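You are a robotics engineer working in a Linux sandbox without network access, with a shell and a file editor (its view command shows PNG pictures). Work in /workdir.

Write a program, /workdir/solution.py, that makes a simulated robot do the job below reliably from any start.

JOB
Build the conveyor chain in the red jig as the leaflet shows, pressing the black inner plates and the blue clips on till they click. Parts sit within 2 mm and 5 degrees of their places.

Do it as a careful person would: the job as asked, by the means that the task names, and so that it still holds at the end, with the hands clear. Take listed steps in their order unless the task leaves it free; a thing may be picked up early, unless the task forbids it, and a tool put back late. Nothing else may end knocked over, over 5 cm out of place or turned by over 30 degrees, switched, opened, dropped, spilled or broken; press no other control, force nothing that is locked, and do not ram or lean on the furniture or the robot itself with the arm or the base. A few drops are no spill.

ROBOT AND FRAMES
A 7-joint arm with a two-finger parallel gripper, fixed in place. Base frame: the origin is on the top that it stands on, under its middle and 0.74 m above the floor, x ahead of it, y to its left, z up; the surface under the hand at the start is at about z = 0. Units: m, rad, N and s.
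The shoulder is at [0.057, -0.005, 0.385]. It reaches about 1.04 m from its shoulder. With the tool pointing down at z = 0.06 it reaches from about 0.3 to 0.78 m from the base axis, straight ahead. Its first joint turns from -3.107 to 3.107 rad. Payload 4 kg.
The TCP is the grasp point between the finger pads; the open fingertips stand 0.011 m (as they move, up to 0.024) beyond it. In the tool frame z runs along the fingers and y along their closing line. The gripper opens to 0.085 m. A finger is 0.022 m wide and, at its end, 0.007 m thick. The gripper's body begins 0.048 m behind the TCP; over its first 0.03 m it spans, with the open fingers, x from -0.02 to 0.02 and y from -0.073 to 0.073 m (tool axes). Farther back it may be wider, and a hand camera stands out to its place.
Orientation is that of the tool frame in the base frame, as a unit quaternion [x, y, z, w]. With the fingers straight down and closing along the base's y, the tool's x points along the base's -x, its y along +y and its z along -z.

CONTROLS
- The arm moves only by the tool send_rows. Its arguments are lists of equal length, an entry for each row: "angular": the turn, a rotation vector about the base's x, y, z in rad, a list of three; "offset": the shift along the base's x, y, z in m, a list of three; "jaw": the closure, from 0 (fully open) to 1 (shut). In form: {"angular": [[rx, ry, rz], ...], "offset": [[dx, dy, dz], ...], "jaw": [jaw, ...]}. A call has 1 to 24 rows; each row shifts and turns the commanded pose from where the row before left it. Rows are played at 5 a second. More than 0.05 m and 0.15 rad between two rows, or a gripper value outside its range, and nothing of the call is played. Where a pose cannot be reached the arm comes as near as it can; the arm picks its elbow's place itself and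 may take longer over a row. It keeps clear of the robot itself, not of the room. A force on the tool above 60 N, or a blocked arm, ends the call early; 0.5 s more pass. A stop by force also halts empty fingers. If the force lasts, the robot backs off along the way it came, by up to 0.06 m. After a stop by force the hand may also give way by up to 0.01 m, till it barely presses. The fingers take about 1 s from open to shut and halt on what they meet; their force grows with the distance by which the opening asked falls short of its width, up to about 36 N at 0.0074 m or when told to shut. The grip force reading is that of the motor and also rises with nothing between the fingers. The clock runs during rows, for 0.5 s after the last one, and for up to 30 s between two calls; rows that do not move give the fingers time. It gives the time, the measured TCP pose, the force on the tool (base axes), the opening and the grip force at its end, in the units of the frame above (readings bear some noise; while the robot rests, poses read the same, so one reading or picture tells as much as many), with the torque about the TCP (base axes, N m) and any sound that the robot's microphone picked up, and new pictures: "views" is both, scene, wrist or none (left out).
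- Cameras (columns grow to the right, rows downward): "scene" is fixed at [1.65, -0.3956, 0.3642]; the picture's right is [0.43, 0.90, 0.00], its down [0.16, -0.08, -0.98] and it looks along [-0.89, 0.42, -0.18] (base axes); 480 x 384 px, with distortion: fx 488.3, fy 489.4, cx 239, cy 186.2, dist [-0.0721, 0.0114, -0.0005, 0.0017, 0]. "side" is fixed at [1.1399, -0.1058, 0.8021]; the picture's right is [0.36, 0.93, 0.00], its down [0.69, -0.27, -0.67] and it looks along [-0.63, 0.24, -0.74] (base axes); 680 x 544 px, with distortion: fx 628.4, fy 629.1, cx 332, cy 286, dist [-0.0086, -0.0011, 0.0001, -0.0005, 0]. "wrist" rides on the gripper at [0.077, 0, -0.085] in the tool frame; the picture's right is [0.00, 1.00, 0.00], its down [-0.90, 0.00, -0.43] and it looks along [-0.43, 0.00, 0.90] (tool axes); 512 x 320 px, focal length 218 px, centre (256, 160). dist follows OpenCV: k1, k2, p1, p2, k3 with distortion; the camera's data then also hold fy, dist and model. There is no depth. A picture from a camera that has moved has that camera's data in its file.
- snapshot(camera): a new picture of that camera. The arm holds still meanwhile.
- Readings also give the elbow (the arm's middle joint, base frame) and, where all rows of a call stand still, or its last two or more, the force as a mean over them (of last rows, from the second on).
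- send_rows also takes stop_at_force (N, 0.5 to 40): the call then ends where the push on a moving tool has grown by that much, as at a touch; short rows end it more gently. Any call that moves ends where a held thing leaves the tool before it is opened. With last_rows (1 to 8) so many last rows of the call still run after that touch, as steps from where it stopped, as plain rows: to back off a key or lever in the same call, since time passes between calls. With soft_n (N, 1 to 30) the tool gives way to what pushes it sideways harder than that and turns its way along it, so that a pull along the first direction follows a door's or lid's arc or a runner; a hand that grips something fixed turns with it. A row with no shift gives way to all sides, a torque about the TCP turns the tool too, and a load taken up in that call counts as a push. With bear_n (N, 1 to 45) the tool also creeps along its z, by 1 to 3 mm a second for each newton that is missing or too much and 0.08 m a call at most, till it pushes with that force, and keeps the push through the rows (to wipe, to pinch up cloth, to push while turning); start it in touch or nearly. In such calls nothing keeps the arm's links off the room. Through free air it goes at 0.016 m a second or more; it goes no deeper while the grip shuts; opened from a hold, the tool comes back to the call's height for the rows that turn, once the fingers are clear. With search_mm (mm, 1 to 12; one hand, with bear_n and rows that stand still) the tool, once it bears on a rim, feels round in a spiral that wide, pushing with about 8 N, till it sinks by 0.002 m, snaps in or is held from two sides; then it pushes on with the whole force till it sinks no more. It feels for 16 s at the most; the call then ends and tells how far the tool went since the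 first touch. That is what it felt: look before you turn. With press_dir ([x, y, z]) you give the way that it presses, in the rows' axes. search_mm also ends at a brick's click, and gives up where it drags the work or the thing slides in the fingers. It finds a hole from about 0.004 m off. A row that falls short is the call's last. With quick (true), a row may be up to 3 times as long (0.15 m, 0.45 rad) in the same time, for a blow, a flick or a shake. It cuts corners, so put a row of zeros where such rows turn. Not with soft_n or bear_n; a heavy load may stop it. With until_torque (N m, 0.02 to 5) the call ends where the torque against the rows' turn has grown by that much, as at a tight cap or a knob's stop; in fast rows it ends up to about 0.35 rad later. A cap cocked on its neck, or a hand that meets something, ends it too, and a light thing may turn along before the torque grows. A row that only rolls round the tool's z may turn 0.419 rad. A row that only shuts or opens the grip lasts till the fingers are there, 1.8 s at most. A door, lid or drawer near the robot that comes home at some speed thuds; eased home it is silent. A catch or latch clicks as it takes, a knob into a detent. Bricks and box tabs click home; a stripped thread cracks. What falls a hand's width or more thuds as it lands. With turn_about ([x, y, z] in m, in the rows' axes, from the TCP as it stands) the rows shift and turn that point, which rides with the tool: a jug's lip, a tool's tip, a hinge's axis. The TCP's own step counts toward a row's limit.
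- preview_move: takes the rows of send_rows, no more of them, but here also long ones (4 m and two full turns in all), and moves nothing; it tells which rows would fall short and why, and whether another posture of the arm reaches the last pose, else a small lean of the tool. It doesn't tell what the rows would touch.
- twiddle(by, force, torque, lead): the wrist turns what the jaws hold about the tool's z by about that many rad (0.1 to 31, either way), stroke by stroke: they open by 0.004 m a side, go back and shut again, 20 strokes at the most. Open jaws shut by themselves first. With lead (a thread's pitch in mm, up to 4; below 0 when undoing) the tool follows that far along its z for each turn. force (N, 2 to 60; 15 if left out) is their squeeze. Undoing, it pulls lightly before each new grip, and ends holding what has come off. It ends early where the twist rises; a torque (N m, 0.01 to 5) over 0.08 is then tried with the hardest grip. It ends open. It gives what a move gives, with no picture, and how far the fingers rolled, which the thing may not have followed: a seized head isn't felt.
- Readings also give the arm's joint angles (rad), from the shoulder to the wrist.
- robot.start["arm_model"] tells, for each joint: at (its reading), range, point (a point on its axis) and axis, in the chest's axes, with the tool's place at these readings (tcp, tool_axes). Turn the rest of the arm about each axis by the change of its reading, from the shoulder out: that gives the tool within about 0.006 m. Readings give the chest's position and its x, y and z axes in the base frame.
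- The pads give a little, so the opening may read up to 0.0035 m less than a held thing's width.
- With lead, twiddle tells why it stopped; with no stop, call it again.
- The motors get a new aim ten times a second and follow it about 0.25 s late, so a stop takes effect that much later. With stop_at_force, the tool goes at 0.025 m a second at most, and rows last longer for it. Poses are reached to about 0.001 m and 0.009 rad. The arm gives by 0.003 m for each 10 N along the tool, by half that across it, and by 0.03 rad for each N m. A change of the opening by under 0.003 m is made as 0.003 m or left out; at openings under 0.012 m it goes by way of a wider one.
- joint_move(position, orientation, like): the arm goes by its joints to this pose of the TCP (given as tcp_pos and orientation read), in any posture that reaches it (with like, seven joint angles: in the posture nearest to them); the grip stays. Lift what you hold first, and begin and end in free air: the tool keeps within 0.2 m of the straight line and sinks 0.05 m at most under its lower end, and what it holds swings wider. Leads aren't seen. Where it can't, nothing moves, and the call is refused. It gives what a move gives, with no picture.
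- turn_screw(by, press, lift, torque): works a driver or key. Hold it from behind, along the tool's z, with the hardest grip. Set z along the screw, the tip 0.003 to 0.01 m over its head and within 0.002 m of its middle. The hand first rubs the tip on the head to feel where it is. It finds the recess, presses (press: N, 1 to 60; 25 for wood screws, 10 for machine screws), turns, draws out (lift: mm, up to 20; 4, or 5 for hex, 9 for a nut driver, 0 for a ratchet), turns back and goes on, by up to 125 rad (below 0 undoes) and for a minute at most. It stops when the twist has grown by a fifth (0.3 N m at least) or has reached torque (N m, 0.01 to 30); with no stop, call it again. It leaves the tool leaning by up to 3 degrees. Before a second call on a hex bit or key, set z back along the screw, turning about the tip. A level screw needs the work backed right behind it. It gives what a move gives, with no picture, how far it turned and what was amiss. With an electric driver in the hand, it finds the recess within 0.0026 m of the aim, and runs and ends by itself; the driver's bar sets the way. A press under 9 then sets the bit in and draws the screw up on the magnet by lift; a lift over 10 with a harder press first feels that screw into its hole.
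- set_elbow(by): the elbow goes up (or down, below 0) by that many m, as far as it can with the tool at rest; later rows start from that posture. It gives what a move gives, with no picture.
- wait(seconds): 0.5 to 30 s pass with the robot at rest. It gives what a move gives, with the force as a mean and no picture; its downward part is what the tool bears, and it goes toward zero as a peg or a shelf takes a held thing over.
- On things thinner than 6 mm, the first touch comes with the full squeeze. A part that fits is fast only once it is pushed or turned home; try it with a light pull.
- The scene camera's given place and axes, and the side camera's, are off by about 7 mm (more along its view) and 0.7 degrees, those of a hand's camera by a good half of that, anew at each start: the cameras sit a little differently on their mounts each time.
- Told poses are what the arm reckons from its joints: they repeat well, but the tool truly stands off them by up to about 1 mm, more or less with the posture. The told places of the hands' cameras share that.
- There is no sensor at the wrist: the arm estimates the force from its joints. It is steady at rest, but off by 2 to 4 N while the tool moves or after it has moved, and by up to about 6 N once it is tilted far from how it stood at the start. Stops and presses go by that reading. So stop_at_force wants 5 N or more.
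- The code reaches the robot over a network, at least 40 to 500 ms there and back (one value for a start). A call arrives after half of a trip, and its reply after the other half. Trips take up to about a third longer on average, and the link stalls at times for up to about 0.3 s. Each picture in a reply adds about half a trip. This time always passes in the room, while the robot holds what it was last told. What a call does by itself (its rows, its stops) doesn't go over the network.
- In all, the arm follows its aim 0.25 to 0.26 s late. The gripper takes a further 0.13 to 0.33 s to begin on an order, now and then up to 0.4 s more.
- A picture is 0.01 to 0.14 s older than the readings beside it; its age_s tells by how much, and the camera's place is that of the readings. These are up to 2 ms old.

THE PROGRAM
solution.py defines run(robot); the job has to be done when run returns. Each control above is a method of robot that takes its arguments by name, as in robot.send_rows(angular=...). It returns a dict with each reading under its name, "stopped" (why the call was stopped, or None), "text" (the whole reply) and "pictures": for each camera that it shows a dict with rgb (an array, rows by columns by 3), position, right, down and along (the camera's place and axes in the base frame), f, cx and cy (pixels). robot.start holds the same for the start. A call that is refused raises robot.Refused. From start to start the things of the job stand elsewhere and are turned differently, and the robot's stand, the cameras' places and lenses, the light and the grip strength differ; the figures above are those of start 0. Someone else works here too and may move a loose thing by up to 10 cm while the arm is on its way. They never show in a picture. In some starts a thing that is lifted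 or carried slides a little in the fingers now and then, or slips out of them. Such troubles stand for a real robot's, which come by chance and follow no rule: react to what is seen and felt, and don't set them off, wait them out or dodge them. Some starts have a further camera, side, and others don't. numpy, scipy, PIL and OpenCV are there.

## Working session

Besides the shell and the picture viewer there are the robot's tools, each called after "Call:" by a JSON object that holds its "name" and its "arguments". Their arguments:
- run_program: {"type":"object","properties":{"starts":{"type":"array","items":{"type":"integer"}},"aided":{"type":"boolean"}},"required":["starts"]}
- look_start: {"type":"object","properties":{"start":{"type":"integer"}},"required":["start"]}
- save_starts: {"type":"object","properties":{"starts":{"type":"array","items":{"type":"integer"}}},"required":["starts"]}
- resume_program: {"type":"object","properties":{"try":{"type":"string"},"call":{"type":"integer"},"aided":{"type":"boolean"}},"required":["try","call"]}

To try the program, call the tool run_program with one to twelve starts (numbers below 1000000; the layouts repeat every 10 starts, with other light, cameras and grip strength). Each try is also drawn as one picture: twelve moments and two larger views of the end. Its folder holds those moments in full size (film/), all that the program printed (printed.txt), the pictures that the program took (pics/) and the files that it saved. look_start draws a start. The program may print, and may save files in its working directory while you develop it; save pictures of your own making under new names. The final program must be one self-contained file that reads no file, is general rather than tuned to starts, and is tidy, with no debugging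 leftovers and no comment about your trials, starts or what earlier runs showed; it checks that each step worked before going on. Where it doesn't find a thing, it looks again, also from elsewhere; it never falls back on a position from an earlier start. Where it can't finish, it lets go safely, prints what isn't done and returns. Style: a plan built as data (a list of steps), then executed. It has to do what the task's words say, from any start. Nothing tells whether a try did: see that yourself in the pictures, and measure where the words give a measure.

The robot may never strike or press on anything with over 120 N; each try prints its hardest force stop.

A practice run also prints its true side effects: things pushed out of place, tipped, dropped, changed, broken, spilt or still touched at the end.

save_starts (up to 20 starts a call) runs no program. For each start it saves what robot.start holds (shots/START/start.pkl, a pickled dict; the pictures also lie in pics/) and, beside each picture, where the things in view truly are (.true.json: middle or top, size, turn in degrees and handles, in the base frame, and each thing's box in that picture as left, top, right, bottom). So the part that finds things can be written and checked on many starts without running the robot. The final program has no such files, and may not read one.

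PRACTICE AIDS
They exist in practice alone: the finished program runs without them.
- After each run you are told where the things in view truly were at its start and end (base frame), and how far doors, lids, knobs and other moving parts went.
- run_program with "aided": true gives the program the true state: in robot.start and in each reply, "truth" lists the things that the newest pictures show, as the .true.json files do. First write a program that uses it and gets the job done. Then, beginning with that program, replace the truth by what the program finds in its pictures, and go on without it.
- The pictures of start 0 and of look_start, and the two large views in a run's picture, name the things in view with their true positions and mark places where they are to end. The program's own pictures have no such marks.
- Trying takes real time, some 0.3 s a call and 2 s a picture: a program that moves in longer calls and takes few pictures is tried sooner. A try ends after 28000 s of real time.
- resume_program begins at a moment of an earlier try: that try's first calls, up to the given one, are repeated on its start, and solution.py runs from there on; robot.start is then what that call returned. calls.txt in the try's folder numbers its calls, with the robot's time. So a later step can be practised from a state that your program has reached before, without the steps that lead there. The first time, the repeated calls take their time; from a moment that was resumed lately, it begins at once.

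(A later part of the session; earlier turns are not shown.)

View /workdir/tmp/b.png

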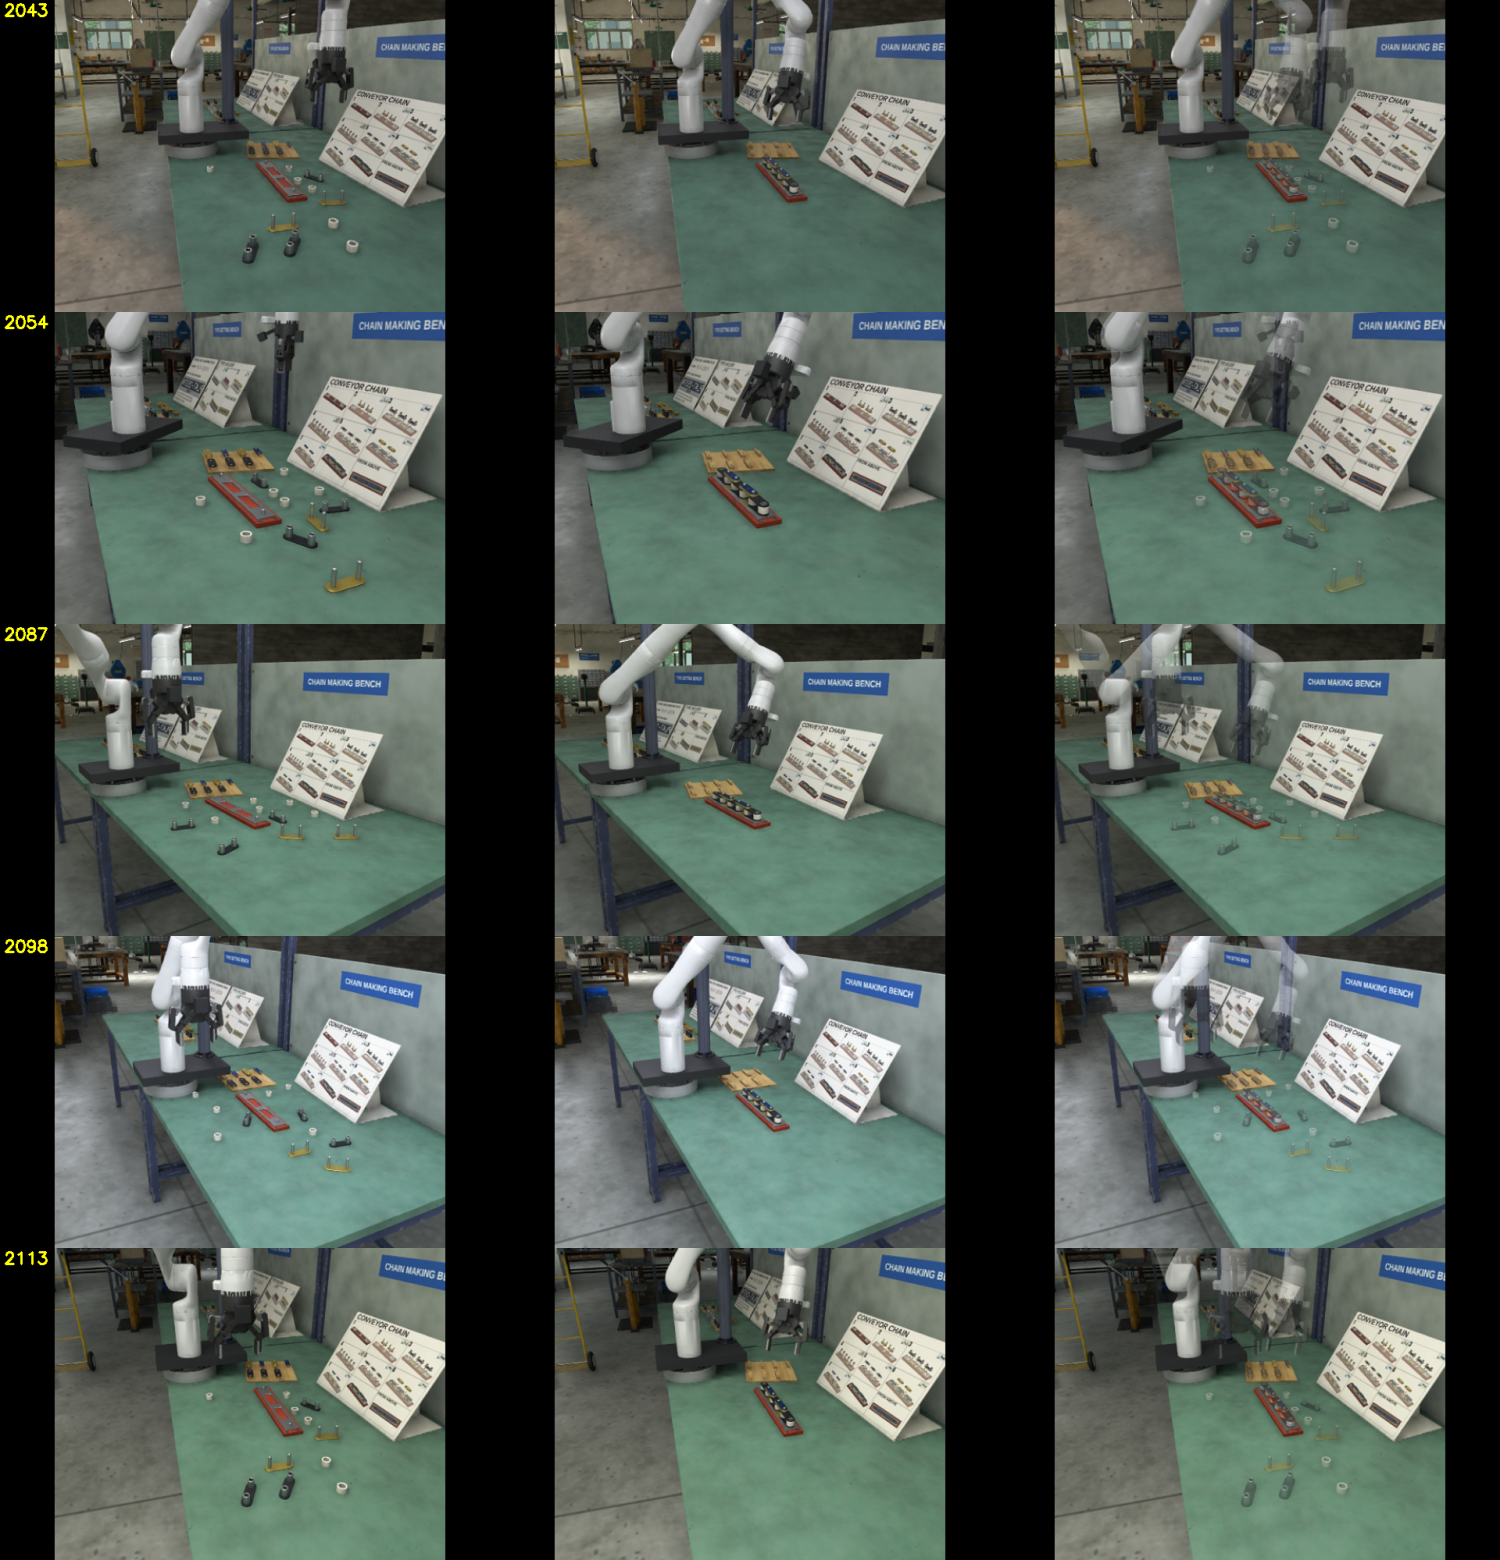

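```bash
cd /workdir && python - <<'E'
import cv2,glob,numpy as np
C={2043:(272,150),2054:(238,461-312),2087:(213,788-624),2098:(248,1079-936),2113:(271,1371-1248)}
rows=[]
for s,(x,y) in C.items():
    F=sorted(glob.glob(f'runs/042_start{s}/film/*.png'))
    x,y=int(x*1.28),int(y*1.28)
    a,b=[cv2.resize(cv2.imread(f)[y-25:y+25,x-60:x+60],None,fx=4,fy=4,interpolation=cv2.INTER_CUBIC) for f in(F[0],F[-1])]
    d=np.clip(cv2.absdiff(a,b).astype(int)*3,0,255).astype(np.uint8)
    r=np.hstack([a,b,d]);cv2.putText(r,str(s),(5,20),0,.7,(0,255,255),2);rows.append(r)
cv2.imwrite('tmp/b.png',np.vstack(rows))
E
grep -c "left the tool" runs/04[12]_*/printed.txt; grep -l "Not done" runs/04[12]_*/printed.txt; for d in runs/04[12]_*; do md5sum $d/solution.py; done | cut -c1-32 | sort | uniq -c; cat runs/04[12]_*/printed.txt
```

```text
runs/041_start1000/printed.txt:0
runs/041_start1001/printed.txt:1
runs/041_start1002/printed.txt:0
runs/041_start1003/printed.txt:0
runs/041_start1004/printed.txt:4
runs/041_start1005/printed.txt:0
runs/041_start1006/printed.txt:0
runs/041_start1007/printed.txt:0
runs/041_start1008/printed.txt:1
runs/041_start1009/printed.txt:1
runs/042_start2010/printed.txt:0
runs/042_start2021/printed.txt:0
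runs/042_start2032/printed.txt:2
runs/042_start2043/printed.txt:1
runs/042_start2054/printed.txt:1
runs/042_start2065/printed.txt:2
runs/042_start2076/printed.txt:2
runs/042_start2087/printed.txt:0
runs/042_start2098/printed.txt:0
runs/042_start2109/printed.txt:0
runs/042_start2113/printed.txt:0
runs/042_start2128/printed.txt:0
     22 fc9289938eab932d347fa229d33550bc
fit the bush link at +0 mm, attempt 1: stopped in row 11: the held thing left the tool; the commanded pose is now the measured one
fit the roller at +75 mm, attempt 1: the roller does not go down onto its seat
fit the inner plate at +0 mm, attempt 1: stopped in row 7: the held thing left the tool; the commanded pose is now the measured one
fit the inner plate at +0 mm, attempt 2: the inner plate had to be drawn into the open first
press the inner plate at +0 mm, attempt 1: the inner plate did not snap, and has been turned over
press the inner plate at +0 mm, attempt 2: stopped in row 7: the held thing left the tool; the commanded pose is now the measured one
fit the outer plate at -50 mm, attempt 1: stopped in row 8: the held thing left the tool; the commanded pose is now the measured one
fit the outer plate at +50 mm, attempt 1: stopped in row 19: the held thing left the tool; the commanded pose is now the measured one
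fit the outer plate at +50 mm, attempt 1: stopped in row 7: the held thing left the tool; the commanded pose is now the measured one
fit the outer plate at +50 mm, attempt 2: the fingers did not close on the outer plate
fit the outer plate at +50 mm, attempt 3: the fingers did not close on the outer plate
fit the outer plate at +50 mm, attempt 4: the outer plate had to be drawn into the open first
fit the bush link at +100 mm, attempt 1: stopped in row 8: the held thing left the tool; the commanded pose is now the measured one
fit the inner plate at +100 mm, attempt 1: the inner plate does not go down onto its seat
fit the bush link at -100 mm, attempt 1: stopped in row 23: the held thing left the tool; the commanded pose is now the measured one
fit the inner plate at +0 mm, attempt 1: stopped in row 8: the held thing left the tool; the commanded pose is now the measured one
fit the outer plate at +50 mm, attempt 1: the outer plate is not where it was seen
fit the pin link at -50 mm, attempt 1: stopped in row 8: the held thing left the tool; the commanded pose is now the measured one
fit the outer plate at +50 mm, attempt 1: the arm fell short of its aim
fit the roller at -25 mm, attempt 1: stopped in row 9: the held thing left the tool; the commanded pose is now the measured one
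fit the pin link at -50 mm, attempt 1: stopped in row 7: the held thing left the tool; the commanded pose is now the measured one
fit the pin link at +50 mm, attempt 1: the pin link does not go down onto its seat
fit the pin link at +50 mm, attempt 2: the pin link is not seen in its place
fit the roller at +125 mm, attempt 1: stopped in row 5: the held thing left the tool; the commanded pose is now the measured one
fit the pin link at +50 mm, attempt 1: stopped in row 18: the held thing left the tool; the commanded pose is now the measured one
fit the roller at +25 mm, attempt 1: stopped in row 8: the held thing left the tool; the commanded pose is now the measured one
fit the inner plate at +100 mm, attempt 1: the arm fell short of its aim
```

View /workdir/tmp/b.png

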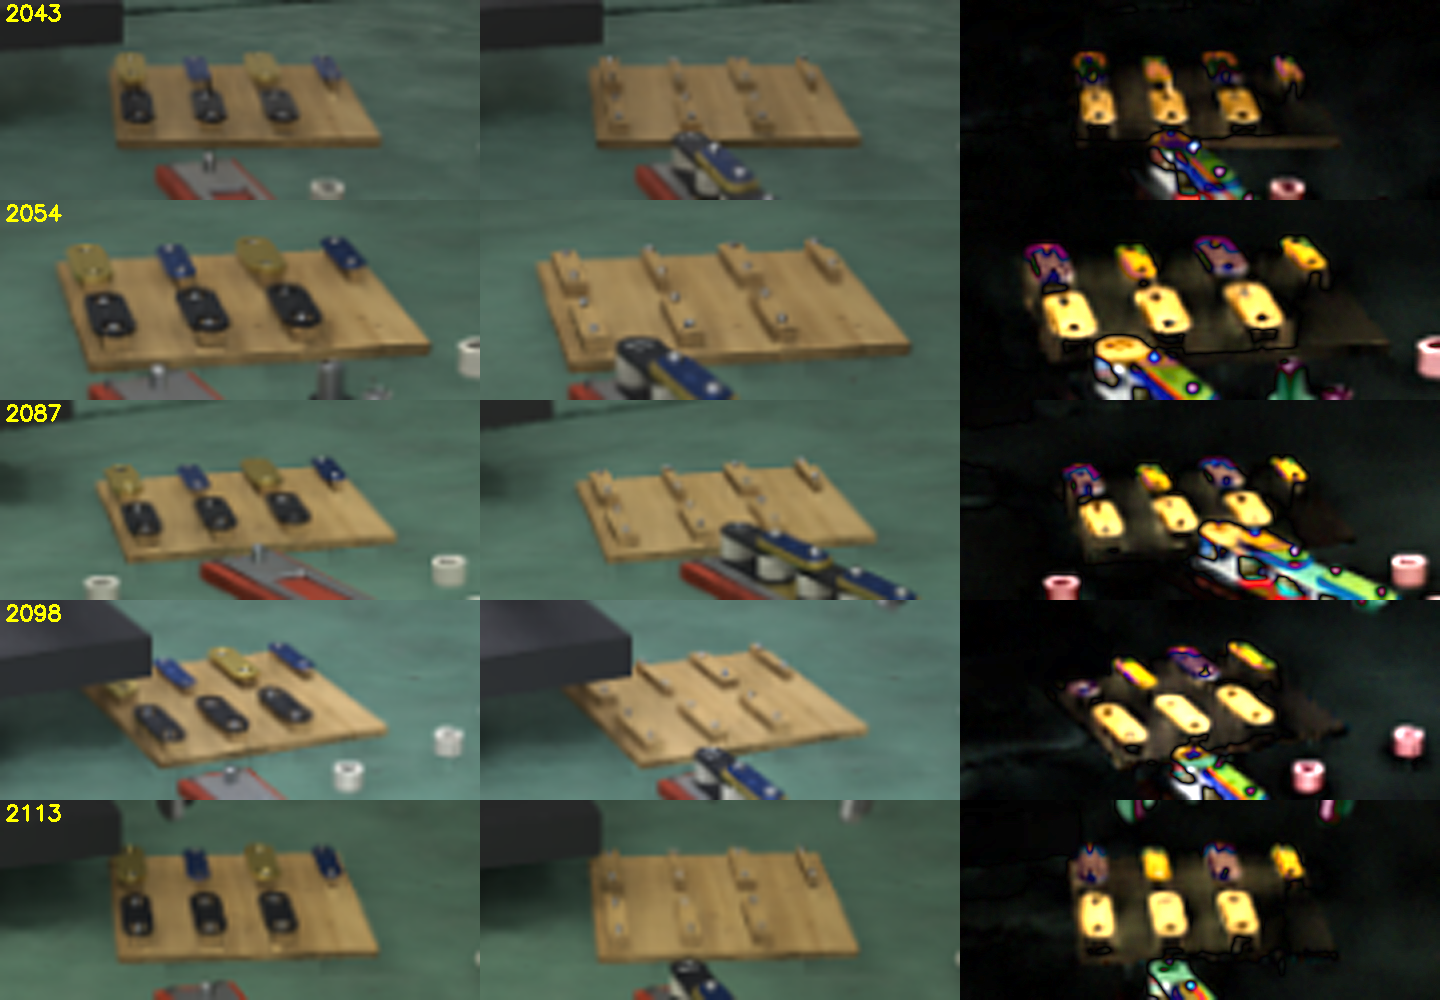

